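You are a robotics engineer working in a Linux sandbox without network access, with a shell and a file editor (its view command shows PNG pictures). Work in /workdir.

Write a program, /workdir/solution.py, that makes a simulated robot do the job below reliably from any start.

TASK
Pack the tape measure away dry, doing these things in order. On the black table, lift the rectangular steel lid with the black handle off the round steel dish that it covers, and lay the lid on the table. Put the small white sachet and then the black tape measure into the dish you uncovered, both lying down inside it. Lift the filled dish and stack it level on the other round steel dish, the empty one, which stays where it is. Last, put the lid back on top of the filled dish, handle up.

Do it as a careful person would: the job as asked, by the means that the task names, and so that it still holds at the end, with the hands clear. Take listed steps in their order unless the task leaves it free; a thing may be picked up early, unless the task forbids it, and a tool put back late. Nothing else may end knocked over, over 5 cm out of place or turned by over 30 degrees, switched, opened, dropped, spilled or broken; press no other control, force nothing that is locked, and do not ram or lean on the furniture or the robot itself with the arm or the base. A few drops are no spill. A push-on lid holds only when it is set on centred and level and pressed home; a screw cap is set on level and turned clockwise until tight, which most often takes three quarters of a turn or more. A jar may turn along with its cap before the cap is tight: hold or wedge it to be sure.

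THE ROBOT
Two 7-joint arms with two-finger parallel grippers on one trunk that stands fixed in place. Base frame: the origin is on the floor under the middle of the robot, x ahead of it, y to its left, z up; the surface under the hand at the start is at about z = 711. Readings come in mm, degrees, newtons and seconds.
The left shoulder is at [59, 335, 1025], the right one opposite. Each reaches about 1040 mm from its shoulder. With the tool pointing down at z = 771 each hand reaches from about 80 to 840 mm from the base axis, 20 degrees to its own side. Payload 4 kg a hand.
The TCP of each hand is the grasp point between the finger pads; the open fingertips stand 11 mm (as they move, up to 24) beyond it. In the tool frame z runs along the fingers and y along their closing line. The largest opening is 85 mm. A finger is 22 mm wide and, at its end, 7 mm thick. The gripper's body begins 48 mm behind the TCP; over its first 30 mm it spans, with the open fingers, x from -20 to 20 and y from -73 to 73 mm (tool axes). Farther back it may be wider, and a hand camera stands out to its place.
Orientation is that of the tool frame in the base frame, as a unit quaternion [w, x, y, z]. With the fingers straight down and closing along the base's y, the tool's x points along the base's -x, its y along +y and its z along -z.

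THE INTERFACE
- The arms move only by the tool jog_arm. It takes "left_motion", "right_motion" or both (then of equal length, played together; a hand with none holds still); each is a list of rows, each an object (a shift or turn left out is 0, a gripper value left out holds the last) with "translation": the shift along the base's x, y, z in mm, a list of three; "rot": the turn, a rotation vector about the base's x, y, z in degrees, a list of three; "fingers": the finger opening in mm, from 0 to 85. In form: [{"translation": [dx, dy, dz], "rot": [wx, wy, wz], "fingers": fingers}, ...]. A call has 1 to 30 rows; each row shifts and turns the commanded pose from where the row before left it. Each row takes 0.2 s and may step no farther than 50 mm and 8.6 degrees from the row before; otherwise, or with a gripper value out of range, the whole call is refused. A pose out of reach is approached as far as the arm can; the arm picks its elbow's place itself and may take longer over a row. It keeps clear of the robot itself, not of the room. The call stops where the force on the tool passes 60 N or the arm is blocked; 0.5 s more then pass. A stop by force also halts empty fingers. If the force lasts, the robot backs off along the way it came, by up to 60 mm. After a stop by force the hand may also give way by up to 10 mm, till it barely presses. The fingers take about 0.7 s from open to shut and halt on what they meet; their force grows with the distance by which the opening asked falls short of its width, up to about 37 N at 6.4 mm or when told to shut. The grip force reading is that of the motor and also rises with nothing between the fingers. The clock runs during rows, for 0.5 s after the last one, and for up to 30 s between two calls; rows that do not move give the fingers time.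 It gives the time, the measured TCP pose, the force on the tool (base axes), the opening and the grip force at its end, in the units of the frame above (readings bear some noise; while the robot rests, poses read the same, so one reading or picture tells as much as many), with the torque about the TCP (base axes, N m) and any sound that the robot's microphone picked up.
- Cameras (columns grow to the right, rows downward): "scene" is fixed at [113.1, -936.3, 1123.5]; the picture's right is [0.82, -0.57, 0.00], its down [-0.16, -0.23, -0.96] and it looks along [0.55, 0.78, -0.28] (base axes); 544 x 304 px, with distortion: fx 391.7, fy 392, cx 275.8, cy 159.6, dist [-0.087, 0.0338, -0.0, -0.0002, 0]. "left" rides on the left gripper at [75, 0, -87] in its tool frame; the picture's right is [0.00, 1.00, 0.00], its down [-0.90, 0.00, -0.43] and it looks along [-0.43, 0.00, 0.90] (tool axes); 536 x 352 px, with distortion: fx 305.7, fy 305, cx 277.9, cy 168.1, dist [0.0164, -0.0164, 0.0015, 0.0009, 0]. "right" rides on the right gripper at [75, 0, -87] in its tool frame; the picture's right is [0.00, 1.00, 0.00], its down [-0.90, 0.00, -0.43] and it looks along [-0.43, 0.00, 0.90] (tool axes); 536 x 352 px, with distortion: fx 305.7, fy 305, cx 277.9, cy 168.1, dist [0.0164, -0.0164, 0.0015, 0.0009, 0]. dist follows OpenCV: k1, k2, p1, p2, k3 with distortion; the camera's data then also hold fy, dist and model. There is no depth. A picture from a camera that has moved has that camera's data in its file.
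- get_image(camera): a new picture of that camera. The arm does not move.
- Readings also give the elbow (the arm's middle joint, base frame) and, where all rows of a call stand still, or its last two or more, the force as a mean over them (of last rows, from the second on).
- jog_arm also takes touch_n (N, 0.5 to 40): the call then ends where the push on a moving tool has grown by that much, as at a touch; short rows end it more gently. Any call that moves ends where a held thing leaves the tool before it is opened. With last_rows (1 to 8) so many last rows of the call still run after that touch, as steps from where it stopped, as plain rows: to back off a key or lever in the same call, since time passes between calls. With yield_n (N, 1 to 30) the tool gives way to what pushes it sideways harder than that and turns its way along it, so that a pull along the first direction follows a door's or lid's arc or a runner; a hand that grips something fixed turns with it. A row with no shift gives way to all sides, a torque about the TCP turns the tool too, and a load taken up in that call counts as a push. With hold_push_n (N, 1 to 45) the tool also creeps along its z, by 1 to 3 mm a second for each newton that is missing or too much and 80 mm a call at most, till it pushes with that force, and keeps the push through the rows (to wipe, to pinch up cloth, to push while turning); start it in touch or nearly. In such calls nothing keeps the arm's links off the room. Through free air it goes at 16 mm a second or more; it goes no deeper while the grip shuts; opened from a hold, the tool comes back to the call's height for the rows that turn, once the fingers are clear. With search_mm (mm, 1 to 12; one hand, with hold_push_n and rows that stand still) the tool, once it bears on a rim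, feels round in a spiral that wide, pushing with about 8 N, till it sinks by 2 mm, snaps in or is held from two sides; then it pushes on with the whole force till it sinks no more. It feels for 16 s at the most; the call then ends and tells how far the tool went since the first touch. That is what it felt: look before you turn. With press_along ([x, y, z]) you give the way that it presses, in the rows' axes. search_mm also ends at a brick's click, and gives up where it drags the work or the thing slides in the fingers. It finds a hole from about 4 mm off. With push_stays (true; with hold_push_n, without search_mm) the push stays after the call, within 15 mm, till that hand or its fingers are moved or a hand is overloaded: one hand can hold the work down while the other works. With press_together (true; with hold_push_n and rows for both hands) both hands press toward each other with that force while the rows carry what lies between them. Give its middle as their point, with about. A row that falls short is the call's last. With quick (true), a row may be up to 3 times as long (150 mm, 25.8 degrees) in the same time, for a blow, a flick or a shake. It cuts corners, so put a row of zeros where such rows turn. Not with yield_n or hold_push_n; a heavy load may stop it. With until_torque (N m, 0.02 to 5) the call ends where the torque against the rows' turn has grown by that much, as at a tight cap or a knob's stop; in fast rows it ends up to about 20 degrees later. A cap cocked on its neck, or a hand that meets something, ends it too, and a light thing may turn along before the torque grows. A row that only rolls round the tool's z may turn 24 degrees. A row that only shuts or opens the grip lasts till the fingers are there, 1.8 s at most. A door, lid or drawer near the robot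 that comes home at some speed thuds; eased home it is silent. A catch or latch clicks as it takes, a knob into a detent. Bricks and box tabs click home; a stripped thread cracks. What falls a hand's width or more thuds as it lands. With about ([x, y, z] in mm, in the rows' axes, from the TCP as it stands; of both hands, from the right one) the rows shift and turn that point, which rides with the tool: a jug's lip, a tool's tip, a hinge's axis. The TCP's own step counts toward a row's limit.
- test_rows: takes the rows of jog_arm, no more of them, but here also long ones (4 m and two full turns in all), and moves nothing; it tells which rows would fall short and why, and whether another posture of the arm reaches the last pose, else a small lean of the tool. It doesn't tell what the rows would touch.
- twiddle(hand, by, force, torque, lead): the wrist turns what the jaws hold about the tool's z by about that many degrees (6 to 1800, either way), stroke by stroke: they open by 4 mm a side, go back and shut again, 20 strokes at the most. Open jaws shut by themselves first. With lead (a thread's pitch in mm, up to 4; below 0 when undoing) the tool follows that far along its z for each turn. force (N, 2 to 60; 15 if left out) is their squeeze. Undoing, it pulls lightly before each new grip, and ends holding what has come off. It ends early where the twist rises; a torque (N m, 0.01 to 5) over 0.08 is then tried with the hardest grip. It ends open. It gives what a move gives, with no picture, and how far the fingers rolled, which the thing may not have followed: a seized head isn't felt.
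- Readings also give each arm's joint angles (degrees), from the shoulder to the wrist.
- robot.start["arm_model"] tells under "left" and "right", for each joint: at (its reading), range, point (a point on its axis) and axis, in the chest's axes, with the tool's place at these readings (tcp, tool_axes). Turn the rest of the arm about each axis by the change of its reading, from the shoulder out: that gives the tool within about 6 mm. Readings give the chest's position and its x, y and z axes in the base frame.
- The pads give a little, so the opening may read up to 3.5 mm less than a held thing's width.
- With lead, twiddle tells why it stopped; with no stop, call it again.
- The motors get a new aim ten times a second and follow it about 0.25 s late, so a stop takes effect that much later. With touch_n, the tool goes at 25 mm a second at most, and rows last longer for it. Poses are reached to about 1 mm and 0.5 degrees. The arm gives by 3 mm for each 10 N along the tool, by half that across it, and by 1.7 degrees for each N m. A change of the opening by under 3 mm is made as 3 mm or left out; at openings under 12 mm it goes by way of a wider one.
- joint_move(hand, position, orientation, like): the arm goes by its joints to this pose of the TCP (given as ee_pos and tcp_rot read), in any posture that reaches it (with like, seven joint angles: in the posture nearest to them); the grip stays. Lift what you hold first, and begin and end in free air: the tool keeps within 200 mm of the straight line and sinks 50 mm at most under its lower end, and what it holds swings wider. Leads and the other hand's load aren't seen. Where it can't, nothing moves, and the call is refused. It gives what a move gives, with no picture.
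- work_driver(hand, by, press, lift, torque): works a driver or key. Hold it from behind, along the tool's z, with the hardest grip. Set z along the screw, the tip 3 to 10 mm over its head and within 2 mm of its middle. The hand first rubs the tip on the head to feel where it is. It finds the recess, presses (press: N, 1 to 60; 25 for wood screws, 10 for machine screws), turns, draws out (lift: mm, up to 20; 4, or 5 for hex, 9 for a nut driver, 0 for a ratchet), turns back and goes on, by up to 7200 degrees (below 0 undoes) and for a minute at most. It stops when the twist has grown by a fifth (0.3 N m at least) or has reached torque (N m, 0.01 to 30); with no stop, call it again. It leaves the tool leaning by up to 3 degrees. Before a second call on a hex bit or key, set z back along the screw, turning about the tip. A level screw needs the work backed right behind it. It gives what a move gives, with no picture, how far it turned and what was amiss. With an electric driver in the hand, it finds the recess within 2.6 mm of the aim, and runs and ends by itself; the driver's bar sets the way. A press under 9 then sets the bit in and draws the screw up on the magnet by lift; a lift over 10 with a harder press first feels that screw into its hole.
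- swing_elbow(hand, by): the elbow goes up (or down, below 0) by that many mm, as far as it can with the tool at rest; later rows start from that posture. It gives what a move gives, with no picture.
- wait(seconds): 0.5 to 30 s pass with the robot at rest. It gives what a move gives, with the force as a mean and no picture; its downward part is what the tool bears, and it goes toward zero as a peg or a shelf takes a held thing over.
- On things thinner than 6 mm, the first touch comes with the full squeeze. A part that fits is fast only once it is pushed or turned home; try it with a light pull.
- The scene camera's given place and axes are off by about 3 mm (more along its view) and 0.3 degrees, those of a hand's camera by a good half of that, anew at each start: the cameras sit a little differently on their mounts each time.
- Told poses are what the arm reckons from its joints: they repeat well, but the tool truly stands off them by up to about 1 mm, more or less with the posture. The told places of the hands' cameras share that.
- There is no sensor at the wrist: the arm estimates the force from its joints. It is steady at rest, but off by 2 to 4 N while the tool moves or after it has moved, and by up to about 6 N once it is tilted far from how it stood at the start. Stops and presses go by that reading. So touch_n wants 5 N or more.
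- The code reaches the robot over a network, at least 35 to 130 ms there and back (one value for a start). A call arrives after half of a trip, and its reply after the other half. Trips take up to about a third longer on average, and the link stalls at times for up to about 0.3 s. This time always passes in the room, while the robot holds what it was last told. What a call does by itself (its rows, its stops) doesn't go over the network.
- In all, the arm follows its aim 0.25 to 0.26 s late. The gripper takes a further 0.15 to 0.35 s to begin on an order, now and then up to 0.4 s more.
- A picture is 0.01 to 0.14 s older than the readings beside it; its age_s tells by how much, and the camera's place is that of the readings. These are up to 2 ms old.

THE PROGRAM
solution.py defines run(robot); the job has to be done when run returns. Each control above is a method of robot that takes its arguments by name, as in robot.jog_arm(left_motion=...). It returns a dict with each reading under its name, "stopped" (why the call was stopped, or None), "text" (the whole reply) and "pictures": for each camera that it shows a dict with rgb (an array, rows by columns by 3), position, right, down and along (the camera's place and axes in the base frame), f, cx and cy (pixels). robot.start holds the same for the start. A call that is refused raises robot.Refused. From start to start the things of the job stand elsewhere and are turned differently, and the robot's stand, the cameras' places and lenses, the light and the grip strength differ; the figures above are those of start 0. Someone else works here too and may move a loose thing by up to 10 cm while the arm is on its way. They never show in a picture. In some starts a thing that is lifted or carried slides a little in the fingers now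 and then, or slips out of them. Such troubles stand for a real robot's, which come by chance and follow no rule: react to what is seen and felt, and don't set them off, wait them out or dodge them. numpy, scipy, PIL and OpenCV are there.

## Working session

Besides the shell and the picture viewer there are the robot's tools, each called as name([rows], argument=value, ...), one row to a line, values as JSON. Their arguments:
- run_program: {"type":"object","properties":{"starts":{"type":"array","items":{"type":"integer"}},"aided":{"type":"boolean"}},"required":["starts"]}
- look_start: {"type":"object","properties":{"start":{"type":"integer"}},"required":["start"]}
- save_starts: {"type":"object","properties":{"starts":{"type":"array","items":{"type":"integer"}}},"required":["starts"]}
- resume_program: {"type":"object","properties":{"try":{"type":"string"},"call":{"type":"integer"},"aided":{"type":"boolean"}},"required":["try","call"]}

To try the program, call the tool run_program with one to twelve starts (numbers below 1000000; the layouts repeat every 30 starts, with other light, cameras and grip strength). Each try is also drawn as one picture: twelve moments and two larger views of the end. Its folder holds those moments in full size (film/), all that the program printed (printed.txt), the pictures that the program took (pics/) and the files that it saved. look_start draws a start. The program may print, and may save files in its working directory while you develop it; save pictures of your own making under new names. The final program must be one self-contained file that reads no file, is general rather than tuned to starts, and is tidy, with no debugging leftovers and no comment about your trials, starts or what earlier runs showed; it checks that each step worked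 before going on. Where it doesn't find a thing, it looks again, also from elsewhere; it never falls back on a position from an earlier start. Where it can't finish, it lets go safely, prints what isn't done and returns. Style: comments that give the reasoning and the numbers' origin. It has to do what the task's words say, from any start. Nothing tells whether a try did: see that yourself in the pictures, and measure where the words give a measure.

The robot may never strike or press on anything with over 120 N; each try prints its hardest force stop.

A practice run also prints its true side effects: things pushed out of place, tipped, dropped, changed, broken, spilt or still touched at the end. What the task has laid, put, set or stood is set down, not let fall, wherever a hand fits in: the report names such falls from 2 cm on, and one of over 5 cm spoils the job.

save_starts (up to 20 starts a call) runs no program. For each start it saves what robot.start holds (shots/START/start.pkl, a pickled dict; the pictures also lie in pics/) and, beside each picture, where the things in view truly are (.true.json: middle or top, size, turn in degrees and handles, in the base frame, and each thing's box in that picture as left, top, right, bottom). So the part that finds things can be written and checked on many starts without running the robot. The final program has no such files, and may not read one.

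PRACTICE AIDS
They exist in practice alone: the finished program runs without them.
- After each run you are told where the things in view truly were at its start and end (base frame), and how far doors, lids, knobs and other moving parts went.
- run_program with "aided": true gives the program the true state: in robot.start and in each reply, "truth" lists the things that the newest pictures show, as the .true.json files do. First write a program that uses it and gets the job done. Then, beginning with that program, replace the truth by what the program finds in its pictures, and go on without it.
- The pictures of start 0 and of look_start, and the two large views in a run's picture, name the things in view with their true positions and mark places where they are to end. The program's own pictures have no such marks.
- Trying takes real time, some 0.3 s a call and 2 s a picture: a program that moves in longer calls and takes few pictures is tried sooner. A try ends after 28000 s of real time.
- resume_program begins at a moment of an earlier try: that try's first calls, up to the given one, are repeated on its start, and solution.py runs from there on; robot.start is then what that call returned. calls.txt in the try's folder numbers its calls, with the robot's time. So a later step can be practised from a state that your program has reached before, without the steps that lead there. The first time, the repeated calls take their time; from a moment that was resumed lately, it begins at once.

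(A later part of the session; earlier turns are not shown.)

```bash
cd /workdir; ls; ls dev src; cat dev/build.sh; cat dev/hook.py; wc -l src/*
```

```text
dev
pics
runs
shots
solution.py
src
start0
dev:
build.sh
camu.py
hook.py
lay.py
lg.sh
lib.py
mont.py
mot0.py
o1.txt
o2.txt
plantest.py
replay.py
sh.py
sheet.py
sheet0.png
sheet12.png
sheet16.png
sheet20.png
sheet24.png
sheet28.png
sheet4.png
sheet8.png
sheetA.png
sheetB.png
src_v1
sub.py
t1.py
t10.py
t11.py
t2.py
t3.py
t4.py
t5.py
t6.py
t7.py
t8.py
t9.py
table.py
v.png
v1.png
v2.png

src:
10_head.py
20_vision.py
30_arm.py
40_plan.py
50_sight.py
60_job.py
#!/bin/bash
# build.sh          -> final file ; build.sh dev -> with logging ; build.sh subst -> logging + truth substitution
cd /workdir
python3 - "$1" <<'P'
import sys,glob
s='\n\n\n'.join(open(f).read().strip('\n') for f in sorted(glob.glob('src/[1-9]*.py')))+'\n'
if sys.argv[1]: s+=open('dev/hook.py').read().replace('%SUBST%',str(sys.argv[1]=='subst'))
open('solution.py','w').write(s); compile(s,'solution.py','exec'); print(len(s.split('\n')),'lines')
P


# ======================= DEV HOOK =======================
import pickle, sys, time, traceback
np.set_printoptions(suppress=True, precision=1, linewidth=200)
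_K={'parts bath lid':'lid','steel parts dish':'dish','desiccant sachet':'sachet','tape measure':'tape'}
_H={'lid':19,'dish':21,'sachet':2,'tape':16.5}
LOG=[]; TXT=[]; SUBST=%SUBST%; _S=[]
def say(*a): TXT.append(' '.join(str(x) for x in a))
def _truth(tr):
    return [replace(Thing(_K[t['name']],np.array(t['centre'])-_H[_K[t['name']]]*UP,t['yaw']),score=t['tilt']) for t in (tr or []) if t['name'] in _K]
def _stack():
    f=sys._getframe(2); n=[]
    while f:
        c=f.f_code.co_name
        if c not in ('work','look_at','<lambda>') and c[0]!='_' and isinstance(f.f_locals.get('self'),(Job,Scene)): n.append(c+(':'+f.f_locals['name'] if isinstance(f.f_locals.get('name'),str) and c in('transfer','seek') else ''))
        f=f.f_back
    return '/'.join(n[::-1])
_si=Scene.__init__
def _i(self,*a): _si(self,*a); _S.append(self)
Scene.__init__=_i
def _view(hand):
    r=hand.body.robot.get_image(camera=hand.name); pic=r['pictures'][hand.name]
    v=View(pic,hand.pose[:3],tool_axes(hand.pose),hand.opening); v.index=len(LOG); v.truth=_truth(r.get('truth'))
    LOG.append(dict(name=_stack(),cam=pic,truth=r.get('truth'),pose=hand.pose,w=hand.opening,hand=hand.name,known={k:(t.kind,t.at.copy(),t.yaw,t.lean.copy(),t.score) for k,t in _S[0].known.items()},t=hand.body.reading['time']))
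    say(f"#{v.index} t{hand.body.reading['time']:.0f} {LOG[-1]['name']} {hand.name[0]} {hand.pose.round()} w{hand.opening:.1f}")
    return v
Hand.view=_view
def _cmp(thing,views):
    T=[t for v in views for t in v.truth if t.kind==thing.kind]
    if not T: return None,''
    c=thing.to_base(_H[thing.kind]*UP)-_H[thing.kind]*UP
    t=min(T,key=lambda t:np.linalg.norm(t.at-c))
    dy=wrap(thing.yaw-t.yaw,SHAPES[t.kind].period)
    return t,f" err{c-t.at} dyaw{dy:.0f} ttilt{t.score}"+(' BAD' if np.linalg.norm(c-t.at)>8 or abs(dy)>10 or abs(t.score-thing.tilt)>6 else '')
_loc=Scene.locate
def _locate(self,name,views,*a,**k):
    last=self.known.get(name); t0=time.process_time()
    ok=_loc(self,name,views,*a,**k)
    th=self.known.get(name); txt=''
    if th is not None:
        t,txt=_cmp(th,views)
        txt=f"{th.at} y{th.yaw:.0f} lean{th.lean} s{th.score:.2f}"+txt+(f" moved{th.apart(last):.0f}" if last else '')
    say(f"   loc {name} {[v.index for v in views] if len(views)>1 else ''} {'ok' if ok else 'NOTFOUND'} {txt} {time.process_time()-t0:.1f}s")
    return ok
Scene.locate=_locate
_fn=Job.fit_near
def _fit(self,name,view,*a):
    f=_fn(self,name,view,*a); self._fits=getattr(self,'_fits',[])[-1:]+[f]
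    if sys._getframe(1).f_code.co_name=='pick': say(f"   near {name} s{f.score:.2f}{_cmp(self.known[name],[view])[1]}")
    return f
Job.fit_near=_fit
_hs=Job.has_slid
def _has_slid(self,name,hand,view):
    r=_hs(self,name,hand,view); th=self.known[name]
    say(f"   held {'SLID' if r else ''} tilt{th.tilt:.0f} "+(' '.join(f"s{f.score:.2f}/t{f.tilt:.0f}" for f in self._fits) if name!='sachet' else '')+f"{_cmp(th,[view])[1]} g{hand.read('grasp_force'):.0f}")
    return r
Job.has_slid=_has_slid
_feel=Hand.feel
def _f(self,pose,*a,**k):
    r=_feel(self,pose,*a,**k); say(f"   feel{a} -> {r if r is None else round(r,1)} at {self.pose[:3]} F{np.array(self.read('force'))} w{self.opening:.1f}"); return r
Hand.feel=_f
_call=Body.call
def _c(self,control,**k):
    r=_call(self,control,**k)
    if r and ('touch_n' not in k or 'as much as was asked' not in r): say('   STOP',control,r)
    for line in self.reading['text'].split('\n'):
        if 'sound' in line.lower() or 'heard' in line.lower(): say('   SOUND',line[:150])
    return r
Body.call=_c
_pt=plan_transfer; _last=[None]
def plan_transfer(hands,thing,goals,*a,**k):
    t0=time.process_time(); p=_pt(hands,thing,goals,*a,**k)
    s=f"   plan {thing.kind} "+(f"{p.hand.name[0]} c{p.cost:.1f} pick{p.pick.round()} place{p.place.round()} goal{p.goal.round()}" if p else f'NONE goals={len(goals)}')
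    if s!=_last[0]: say(s+f" {time.process_time()-t0:.1f}s")
    _last[0]=s
    return p
_ti=Trouble.__init__
def _t(self,*a): _ti(self,*a); say('   TROUBLE',*a)
Trouble.__init__=_t
_run=run
def run(robot):
    try: _run(robot)
    except Exception: say(traceback.format_exc()); print(traceback.format_exc()[-600:])
    finally:
        pickle.dump(LOG,open('log.pkl','wb')); open('log.txt','w').write('\n'.join(TXT)+'\n')
        print('bad',sum('BAD' in l and 'NOTF' not in l for l in TXT),'notfound',sum('NOTF' in l for l in TXT),'slid',sum('SLID' in l for l in TXT),'pics',len(LOG))
  126 src/10_head.py
  314 src/20_vision.py
  251 src/30_arm.py
  264 src/40_plan.py
  226 src/50_sight.py
  319 src/60_job.py
 1500 total
```

```bash
cd /workdir; cat src/10_head.py src/20_vision.py
```

```text
"""Pack the tape measure away dry.

The lid goes from its dish to a free patch of the table, the sachet and the tape measure go into
the dish, the dish is nested in the spare one, and the lid goes back on top. Things are found by
fitting their outlines to the hand cameras' pictures; each is looked at again just before it is
gripped and after it is let go, and a step that did not come off is done again.

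Units: mm, degrees, N; base frame. A tool pose is [x, y, z, heading, pitch, roll]. With all three
angles 0 the fingers point down and the camera stands out toward +x. The heading turns that about
the vertical, the pitch swings the fingertips toward the camera's side, and the roll swings them
along their closing line.
"""
import copy
from contextlib import contextmanager, suppress
from dataclasses import dataclass, field, replace
from functools import partial

import cv2
import numpy as np
from scipy.spatial.transform import Rotation

# Sizes of the things, measured in the hand cameras' pictures and by touch.
TABLE = 711.0                   # the table's top
LID_SIZE = (182.0, 147.0)       # the handle runs along the long side
LID_EDGE, LID_PLATE = 6.0, 10.0 # the plate's edge and, with a margin, its top over the lid's foot
LID_BAR = 34.0                  # axis of the handle's bar over the lid's foot
BAR_WIDTH = 8.0
BAR_HALF = 37.0                 # from the lid's middle to the handle's posts
RIM_R, RIM_Z = 75.0, 42.0       # outer radius and height of a dish's rim
FLOOR_R, FLOOR_Z = 62.5, 14.0   # a dish stands on a foot, so its floor is raised
WALL_LEAN = 22.0                # flare of the wall between floor and rim
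SACHET_SIZE = (32.0, 40.0, 4.0)
TAPE_SIZE = (56.0, 54.0, 33.0)  # along the belt clip, across it, height with the clip
HEIGHTS = {"lid": LID_BAR + BAR_WIDTH / 2, "dish": RIM_Z, "sachet": SACHET_SIZE[2], "tape": TAPE_SIZE[2]}

UP = np.array([0.0, 0.0, 1.0])


class Trouble(Exception):
    """A step did not go as planned; it may be tried again after a new look."""


def wrap(angle, period=360.0):
    return (angle + period / 2) % period - period / 2


def heading_vector(angle):
    a = np.radians(angle)
    return np.stack([np.cos(a), np.sin(a), np.zeros_like(a)], -1)


def spin(points, angle):
    """Points turned about the z axis; `angle` broadcasts against their leading axes."""
    points = np.asarray(points, float)
    c, s = np.cos(np.radians(angle)), np.sin(np.radians(angle))
    x, y, z = points[..., 0], points[..., 1], points[..., 2]
    return np.stack(np.broadcast_arrays(c * x - s * y, s * x + c * y, z), -1)


def grid(*axes):
    """All combinations of the given values, one to a row."""
    return np.stack(np.meshgrid(*axes, indexing="ij"), -1).reshape(-1, len(axes)).astype(float)


def yaw_and_lean(axes):
    """One or many rotation matrices as a turn about the vertical followed by a lean."""
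    lean = np.cross(UP, axes[..., 2])
    size = np.linalg.norm(lean, axis=-1, keepdims=True)
    lean *= np.arctan2(size, axes[..., 2:, 2]) / (size + 1e-9)
    ahead = Rotation.from_rotvec(-lean).apply(axes[..., 0])
    return np.degrees(np.arctan2(ahead[..., 1], ahead[..., 0])), np.degrees(lean[..., :2])


@dataclass
class Thing:
    """Where a thing is: the middle of its foot, its turn, and its lean as a rotation vector."""
    kind: str
    at: np.ndarray
    yaw: float = 0.0
    lean: np.ndarray = field(default_factory=lambda: np.zeros(2))
    score: float = 0.0

    @property
    def axes(self):
        return (Rotation.from_rotvec([*self.lean, 0], degrees=True)
                * Rotation.from_euler("z", self.yaw, degrees=True)).as_matrix()

    @property
    def tilt(self):
        return float(np.hypot(*self.lean))

    @property
    def level(self):
        return replace(self, lean=np.zeros(2))

    @property
    def grounded(self):
        """As if it stood on the table right below."""
        return replace(self.level, at=np.array([*self.at[:2], TABLE]))

    def to_base(self, points):
        return np.asarray(points, float) @ self.axes.T + self.at

    def to_local(self, points):
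        return (np.asarray(points, float) - self.at) @ self.axes

    def following(self, origin, new_origin, turn):
        """The thing after a rigid move that takes one point to another and turns about it."""
        yaw, lean = yaw_and_lean(turn @ self.axes)
        return replace(self, at=new_origin + turn @ (self.at - origin),
                       yaw=self.yaw + wrap(yaw - self.yaw), lean=lean)

    def apart(self, other):
        return float(np.hypot(*(self.at - other.at)[:2]))


def outline(kind):
    """Points round a thing's foot, in its own frame."""
    if kind == "dish":
        return RIM_R * heading_vector(np.arange(0, 360, 15))
    size = {"lid": LID_SIZE, "sachet": SACHET_SIZE, "tape": TAPE_SIZE}[kind]
    points = grid(np.linspace(-1, 1, 5), np.linspace(-1, 1, 5), [0])
    points = points[np.abs(points).max(1) == 1] * [size[0] / 2, size[1] / 2, 0]
    return np.vstack([points, [31, -33, 0]]) if kind == "tape" else points      # its hook


# ---------------------------------------------------------------------------------------------
# Seeing
# ---------------------------------------------------------------------------------------------

def fingertip(opening):
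    """How far the fingertips stand beyond the TCP. They swing on an arc: 11 mm open, 24 shut."""
    swing = np.arcsin(opening / 114.3 - 0.087)
    return 11.0 + 53.8 * (np.cos(swing) - np.cos(np.radians(41.0)))


def edge_fields(gray, blur):
    """Four channels: the direction of the brightness gradient, and that direction with its angle
    doubled, which is the same for both sides of a thin line. Their length is near 1 on any clear
    edge and near 0 on the table's mottle, so the light and the contrast hardly matter."""
    level = cv2.GaussianBlur(np.log(gray + 20.0), (0, 0), blur)
    gx, gy = (cv2.Sobel(level, cv2.CV_32F, *d, scale=1 / 8) for d in ((1, 0), (0, 1)))
    size = np.sqrt(gx * gx + gy * gy + 0.03 ** 2)
    gx, gy = gx / size, gy / size
    return np.dstack([gx, gy, cv2.GaussianBlur(np.dstack([gx * gx - gy * gy, 2 * gx * gy]), (0, 0), 1.0)])


def sample(image, pixels):
    """Bilinear look-up at an array of (column, row) with two leading axes; 0 outside."""
    pixels = np.clip(pixels, -1e4, 1e4).astype(np.float32)
    return cv2.remap(image, pixels[..., 0], pixels[..., 1], cv2.INTER_LINEAR)


class View:
    """A hand camera's picture, with the hand's own fingers masked out."""

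    def __init__(self, picture, tcp, axes, opening):
        self.picture = picture
        self.position = np.asarray(picture["position"], float)
        self.frame = np.array([picture["right"], picture["down"], picture["along"]], float)
        self.rgb = np.asarray(picture["rgb"], np.float32)
        self.gray = self.rgb.mean(2)
        self.clear = np.zeros(self.gray.shape, np.float32)
        self.clear[2:-14, 2:-2] = 1     # the gripper's body shows in the lowest rows
        half, tip = opening / 2, fingertip(opening)
        # Corners of the gripper's parts in the tool frame, read off pictures at several openings.
        pad = grid([-12.5, 11.5], [half - 1.2, half + 8.5], [tip + 1, tip - 39])
        finger = np.vstack([grid([-8, 8], [half + 5, half + 13.5], [tip - 14]),
                            grid([-12, 11], [half - 1, half + 16], [tip - 44, tip - 75])])
        link = np.vstack([grid([-10, 11], [half + 5, half + 30], [tip - 42]),
                          grid([-10, 11], [half + 5, half + 62], [tip - 76])])
        body = np.vstack([grid([-20, 0], [half + 5], [tip - 44]), grid([-20, 0], [0], [-45]),
                          grid([-20, 0], [0, half + 5], [-60])])
        for part in (pad, finger, link, body):
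            for side in (1, -1):
                corners = self.project((part * [1, side, 1]) @ axes.T + tcp)
                cv2.fillConvexPoly(self.clear, cv2.convexHull(corners.astype(np.int32)), 0)
        self.sharp, self.softened = edge_fields(self.gray, 0.9), {}

    def edges(self, blur):
        """The edge channels, widened by about `blur` pixels and raised back to their height."""
        blur = round(2 * blur) / 2
        if blur not in self.softened:
            fields = self.sharp * self.clear[..., None]
            if blur:        # a sharp edge's own profile is about 1.4 pixels wide to each side
                fields = cv2.GaussianBlur(fields, (0, 0), blur) * np.float32(np.hypot(1, blur / 1.4))
            self.softened[blur] = fields * self.clear[..., None]
        return self.softened[blur]

    def without(self, things):
        """The same view with these things, and so what they hide, masked out as well."""
        view = copy.copy(self)
        view.clear, view.softened = self.clear.copy(), {}
        for thing in things:
            shell = np.vstack([outline(thing.kind), SHAPES[thing.kind].edges[:, :3]])
            corners = self.project(thing.to_base(shell + 3 * np.sign(shell) * [1, 1, 0]))
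            cv2.fillConvexPoly(view.clear, cv2.convexHull(corners.astype(np.int32)), 0)
        return view

    def project(self, points):
        """Pixels of points of the base frame, with the lens's distortion; far off if behind it."""
        p, c = (points - self.position) @ self.frame.T, self.picture
        depth = np.maximum(p[..., 2], 1.0)
        x, y = np.clip(p[..., 0] / depth, -1.5, 1.5), np.clip(p[..., 1] / depth, -1.5, 1.5)
        k1, k2, p1, p2, k3 = c.get("dist", np.zeros(5))
        r2 = x * x + y * y
        bend = np.maximum(1 + r2 * (k1 + r2 * (k2 + r2 * k3)), 0.75)
        u = x * bend + 2 * p1 * x * y + p2 * (r2 + 2 * x * x)
        v = y * bend + p1 * (r2 + 2 * y * y) + 2 * p2 * x * y
        return np.stack([c["f"] * u + c["cx"], c.get("fy", c["f"]) * v + c["cy"]], -1)

    def flat(self, image, chart, z):
        """The image as it would lie on the level plane at height z, and where that is seen."""
        pixels = self.project(chart.points(z))
        shrink = chart.cell * self.picture["f"] / max(self.position[2] - z, 1.0)
        if shrink > 1.3:
            image = cv2.GaussianBlur(image, (0, 0), 0.35 * shrink)
        seen = (sample(self.clear, pixels) > 0.99).astype(np.uint8)
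        return sample(image, pixels), cv2.erode(seen, np.ones((5, 5), np.uint8)).astype(np.float32)


@dataclass
class Chart:
    """A raster over the table: columns run along x, rows along y."""
    low: np.ndarray
    high: np.ndarray
    cell: float

    def points(self, z):
        x, y = np.meshgrid(*(np.arange(self.low[i], self.high[i], self.cell) for i in (0, 1)))
        return np.stack([x, y, np.full_like(x, z)], -1)

    def cells(self, points):
        return (points[..., :2] - self.low) / self.cell


WORK_AREA = (np.array([230.0, -400.0]), np.array([1130.0, 520.0]))     # what the survey shows


def stroke(path, z, spacing, weight, sign):
    """Edge points along a path that runs anticlockwise round a shape: rows of x, y, z, the outward
    normal, and the weights for an edge that is brighter inside (`sign` 1, darker -1) or any (0)."""
    path = np.asarray(path, float)
    along = np.concatenate([[0], np.cumsum(np.linalg.norm(np.diff(path, axis=0), axis=1))])
    count = max(int(along[-1] / spacing), 1)
    at = (np.arange(count) + 0.5) * along[-1] / count
    before, after = (np.stack([np.interp(at + d, along, path[:, i]) for i in (0, 1)], -1)
                     for d in (-0.5, 0.5))
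    tangent = (after - before) / np.linalg.norm(after - before, axis=1, keepdims=True)
    weights = np.array([sign, 1 - abs(sign)]) * weight / count
    return np.column_stack([(before + after) / 2, np.full(count, z), tangent[:, 1], -tangent[:, 0],
                            np.tile(weights, (count, 1))])


def arc(radius, start=0.0, end=360.0, centre=(0.0, 0.0)):
    return centre + radius * heading_vector(np.linspace(start, end, 73))[:, :2]


def rounded_box(length, width, radius, centre=(0.0, 0.0)):
    inner = np.array([length, width]) / 2 - radius
    path = np.vstack([arc(radius, 90 * i, 90 * i + 90, inner * corner + centre)
                      for i, corner in enumerate(([1, 1], [-1, 1], [-1, -1], [1, -1]))])
    return np.vstack([path, path[:1]])


def dark_line(half_length, y, half_width, z, spacing, weight):
    """Both edges of a dark line that runs along x."""
    return np.vstack([stroke([[-side * half_length, y - side * half_width],
                              [side * half_length, y - side * half_width]], z, spacing, weight / 2, -1)
                      for side in (1, -1)])


def sachet_edges(printed, sign):
    """The outline, and with the weight `printed` the four lines of text."""
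    return np.vstack([stroke(rounded_box(31, 38.5, 1), 2, 2, 1 - printed, sign)]
                     + [dark_line(11, y, 1.7, 3, 2.5, printed / 4) for y in (-11.4, -3.5, 3.5, 11.4)])


@dataclass
class Shape:
    """A thing's edges; the turn after which they repeat and the step in which to try turns; how
    far the true edges may stray; the share of them that has to be in view; and the score that a
    true find reaches, 1 being a clear edge all round."""
    edges: np.ndarray
    period: float
    yaw_step: float
    play: float
    in_view: float
    enough: float


SHAPES = {
    # The bright plate and the dark bar over it.
    "lid": Shape(np.vstack([stroke(rounded_box(*LID_SIZE, 19), LID_EDGE, 5, 0.8, 1),
                            dark_line(33, 0, BAR_WIDTH / 2, LID_BAR, 5, 0.2)]), 180, 3, 0.4, 0.5, 0.65),
    # The rim and the crease round the floor; both mirror the room, so their contrast varies.
    "dish": Shape(np.vstack([stroke(arc(RIM_R - 0.5), RIM_Z, 5, 0.4, 0),
                             stroke(arc(RIM_R), RIM_Z, 5, 0.3, 1),
                             stroke(arc(FLOOR_R - 0.5), FLOOR_Z, 5, 0.3, 0)]), 1, 1, 0.4, 0.35, 0.45),
    "sachet": Shape(sachet_edges(0.25, 1), 180, 7.5, 0.8, 0.6, 0.52),
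    # On steel the sachet may look darker than its ground, or brighter, or just the same.
    "sachet on steel": Shape(sachet_edges(0.5, 0), 180, 7.5, 0.7, 0.6, 0.44),
    # The bright belt clip, its dark slot, and the faint outline of the black case.
    "tape": Shape(np.vstack([stroke(rounded_box(43, 17.5, 1, (0, -2)), 32, 2, 0.5, 1),
                             dark_line(10.5, -2, 2.8, 30, 2, 0.15),
                             stroke(np.vstack([[[27, -22]], arc(27, 0, 180, (0, -2)), [[-27, -24]]]),
                                    23, 3, 0.25, 0),
                             stroke([[-23, -27], [23, -27]], 26, 3, 0.1, 0)]), 360, 7.5, 0.4, 0.7, 0.66),
}


def edge_weights(normal, edges):
    """What to multiply the four edge channels by, for edges with these unit normals in a raster."""
    nx, ny = normal[..., 0], normal[..., 1]
    signed, either = edges[:, 5], edges[:, 6]
    return np.stack([-signed * nx, -signed * ny,
                     either * (nx * nx - ny * ny), either * 2 * nx * ny], -1)


def search(kind, shape, view, z, low, high, count=3):
    """The best few places and turns for a level thing with its foot at z, within a box. The view
    is laid flat at the height of each edge, and the shape is slid over the result."""
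    reach = np.linalg.norm(shape.edges[:, :2], axis=1).max() + 4
    chart = Chart(low - reach, high + reach, 2.0 if reach > 60 else 1.25)
    heights = np.round(shape.edges[:, 2] / 8)
    layers = []
    for height in np.unique(heights):
        edges = shape.edges[heights == height]
        gray, clear = view.flat(view.gray, chart, z + edges[:, 2].mean())
        layers.append((edges, edge_fields(gray, 1.0) * clear[..., None]))
    rim = int(reach / chart.cell)
    rows, columns = np.array(clear.shape) - 2 * rim
    best, turn = np.full((rows, columns), -1, np.float32), np.zeros((rows, columns))
    for yaw in np.arange(0, shape.period, shape.yaw_step):
        score = np.zeros((rows, columns), np.float32)
        for edges, fields in layers:
            offsets = rim + np.round(spin(edges[:, :3], yaw)[:, :2] / chart.cell).astype(int)
            weights = edge_weights(spin(edges[:, [3, 4, 4]], yaw), edges)
            for channel in np.flatnonzero(np.abs(weights).sum(0)):
                kernel = np.zeros((2 * rim + 1, 2 * rim + 1), np.float32)
                np.add.at(kernel, (offsets[:, 1], offsets[:, 0]), weights[:, channel])
                score += cv2.matchTemplate(fields[..., channel], kernel, cv2.TM_CCORR)
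        turn[score > best] = yaw
        best = np.maximum(best, score)
    found, places = [], chart.points(z)[rim:, rim:]
    for _ in range(count):
        row, column = np.unravel_index(np.argmax(best), best.shape)
        found.append(Thing(kind, places[row, column].copy(), turn[row, column]))
        cv2.circle(best, (int(column), int(row)), int(12 / chart.cell), -1, -1)
    return found


def state_of(thing):
    return np.array([*thing.at, thing.yaw, *thing.lean])


def match(shape, view, states, soft):
    """How well the shape fits the view in each state (x, y, z, yaw, lean about x, about y), its
    edges being allowed `soft` mm of play. What is hidden does not count against it, as long as
    enough of it is in view."""
    edges = shape.edges
    axes = (Rotation.from_rotvec(np.pad(states[:, 4:], ((0, 0), (0, 1))), degrees=True)
            * Rotation.from_euler("z", states[:, 3:4], degrees=True)).as_matrix()
    points = edges[:, :3] @ np.swapaxes(axes, 1, 2) + states[:, None, :3]
    onward = (edges[:, [4, 3, 3]] * [-1, 1, 0]) @ np.swapaxes(axes, 1, 2)
    pixels = view.project(points)
    tangent = view.project(points + onward) - pixels
    tangent /= np.linalg.norm(tangent, axis=-1, keepdims=True) + 1e-9
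    # Seen from above, with rows running downward, the outside lies to this side.
    normal = np.stack([-tangent[..., 1], tangent[..., 0]], -1)
    fields = view.edges(soft * view.picture["f"] / np.linalg.norm(states[0, :3] - view.position))
    fit = (sample(fields, pixels) * edge_weights(normal, edges)).sum(2)
    weight = np.abs(edges[:, 5:]).sum(1)
    return np.minimum(fit, weight).sum(1) / np.maximum(sample(view.clear, pixels) @ weight, shape.in_view)


def refine(thing, view, spread, shape=None, pool=None):
    """The best fit near a guess, by random trials in a shrinking cloud of the given spread, against
    ever sharper edges. A slight pull toward the guess holds still what the pictures leave open."""
    rng, shape = np.random.default_rng(0), shape or SHAPES[thing.kind]
    guess, spread = state_of(thing), np.array(spread, float)
    spread[3] *= thing.kind != "dish"
    if pool is None:
        pool = guess + spread * rng.standard_normal((1200 if spread[4] else 200, 6))
    pool = np.vstack([guess, pool])
    for shrink in (1.0, 0.7, 0.5, 0.35, 0.25, 0.18, 0.12, 0.08, 0.05, 0.0):
        score = match(shape, view, pool, shape.play + 1.6 * max(shrink - 0.12, 0))
        pull = 0.002 * np.minimum(((pool - guess) / np.maximum(spread, 1e-6)) ** 2, 4).sum(1)
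        order = np.argsort(pull - score)[:16]
        state, best = pool[order[0]], score[order[0]]
        kin = pool[rng.choice(order, (3, 150 if spread[4] else 60))]
        pool = np.vstack([pool[order], kin[0] + 0.6 * (kin[1] - kin[2])
                          + 0.3 * shrink * spread * rng.standard_normal(kin[0].shape)])
    return Thing(thing.kind, state[:3], state[3], state[4:], float(best))


def slides(thing, tcp, axes, count=2500):
    """States into which a held thing may have slid: out along the fingers by up to the length of
    the pads' hold, and turned about the fingertips, mostly by its weight's pull."""
    rng, tips = np.random.default_rng(0), tcp + 20 * axes[:, 2]
    spread = {"dish": [18, 8, 3], "lid": [12, 12, 2], "tape": [3, 15, 3]}[thing.kind]
    turns = Rotation.from_rotvec(spread * rng.standard_normal((count, 3)) @ axes.T, degrees=True)
    shifts = rng.uniform([-5, 0, -2], [5, 0, 20], (count, 3)) @ axes.T
    yaw, lean = yaw_and_lean(turns.as_matrix() @ thing.axes)
    return np.column_stack([tips + turns.apply(thing.at - tips + shifts),
                            thing.yaw + wrap(yaw - thing.yaw), lean])


def paper_likeness(sachet, view):
    """0 to 1. Unlike labels, displays and glints, the sachet is colourless and dark all round."""
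    face = sample(view.rgb, view.project(sachet.to_base(outline("sachet")[None] * 0.6)))[0]
    white = np.median(face) + 1
    pixels = view.project(sachet.to_base(np.stack([outline("sachet") * f for f in (1.45, 1.8)])))
    dark = sample(view.gray, pixels)[sample(view.clear, pixels) > 0.99] < 0.6 * white
    return (dark.sum() / max(dark.size, 1)) ** 2 * (np.median(np.ptp(face, axis=1)) < 0.3 * white)


def free_table(views, things):
    """A chart, and for each of its cells the distance to the nearest clutter or table edge; the
    given things move in the course of the job and are left out. Bare table is dark, colourless
    and without sharp edges in the views that show it."""
    chart = Chart(*WORK_AREA, 2.0)
    votes, seen = 0, 0
    for view in (view.without(things) for view in views):
        rgb, clear = view.flat(view.rgb, chart, TABLE)
        gray, dark = rgb.mean(2), np.percentile(view.gray[view.clear > 0], 35)
        sharp = np.linalg.norm(edge_fields(gray, 1.0)[..., :2], axis=2) > 0.82
        coloured = np.ptp(cv2.GaussianBlur(rgb, (0, 0), 1.5), axis=2) > 0.3 * gray + 10
        marks = ((sharp | coloured | (gray > 2.4 * dark)) * clear).astype(np.uint8)
        _, labels, stats, _ = cv2.connectedComponentsWithStats(marks)
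        speck = stats[:, 2:4].max(1) * chart.cell < 26      # dust and chips; the sachet is 32 mm
        # Widened, a low black thing's outline coincides in views from different sides.
        marks = cv2.dilate(marks * ~speck[labels], np.ones((3, 3), np.uint8))
        votes, seen = votes + marks * clear, seen + clear
    free = (votes < 0.4 * seen).astype(np.uint8)
    for thing in things:
        corners = chart.cells(thing.to_base(outline(thing.kind) + 9 * np.sign(outline(thing.kind))))
        cv2.fillConvexPoly(free, cv2.convexHull(corners.astype(np.int32)), 1)
    free = np.pad(free[1:-1, 1:-1], 1)
    return chart, cv2.distanceTransform(free, cv2.DIST_L2, 5) * chart.cell
```

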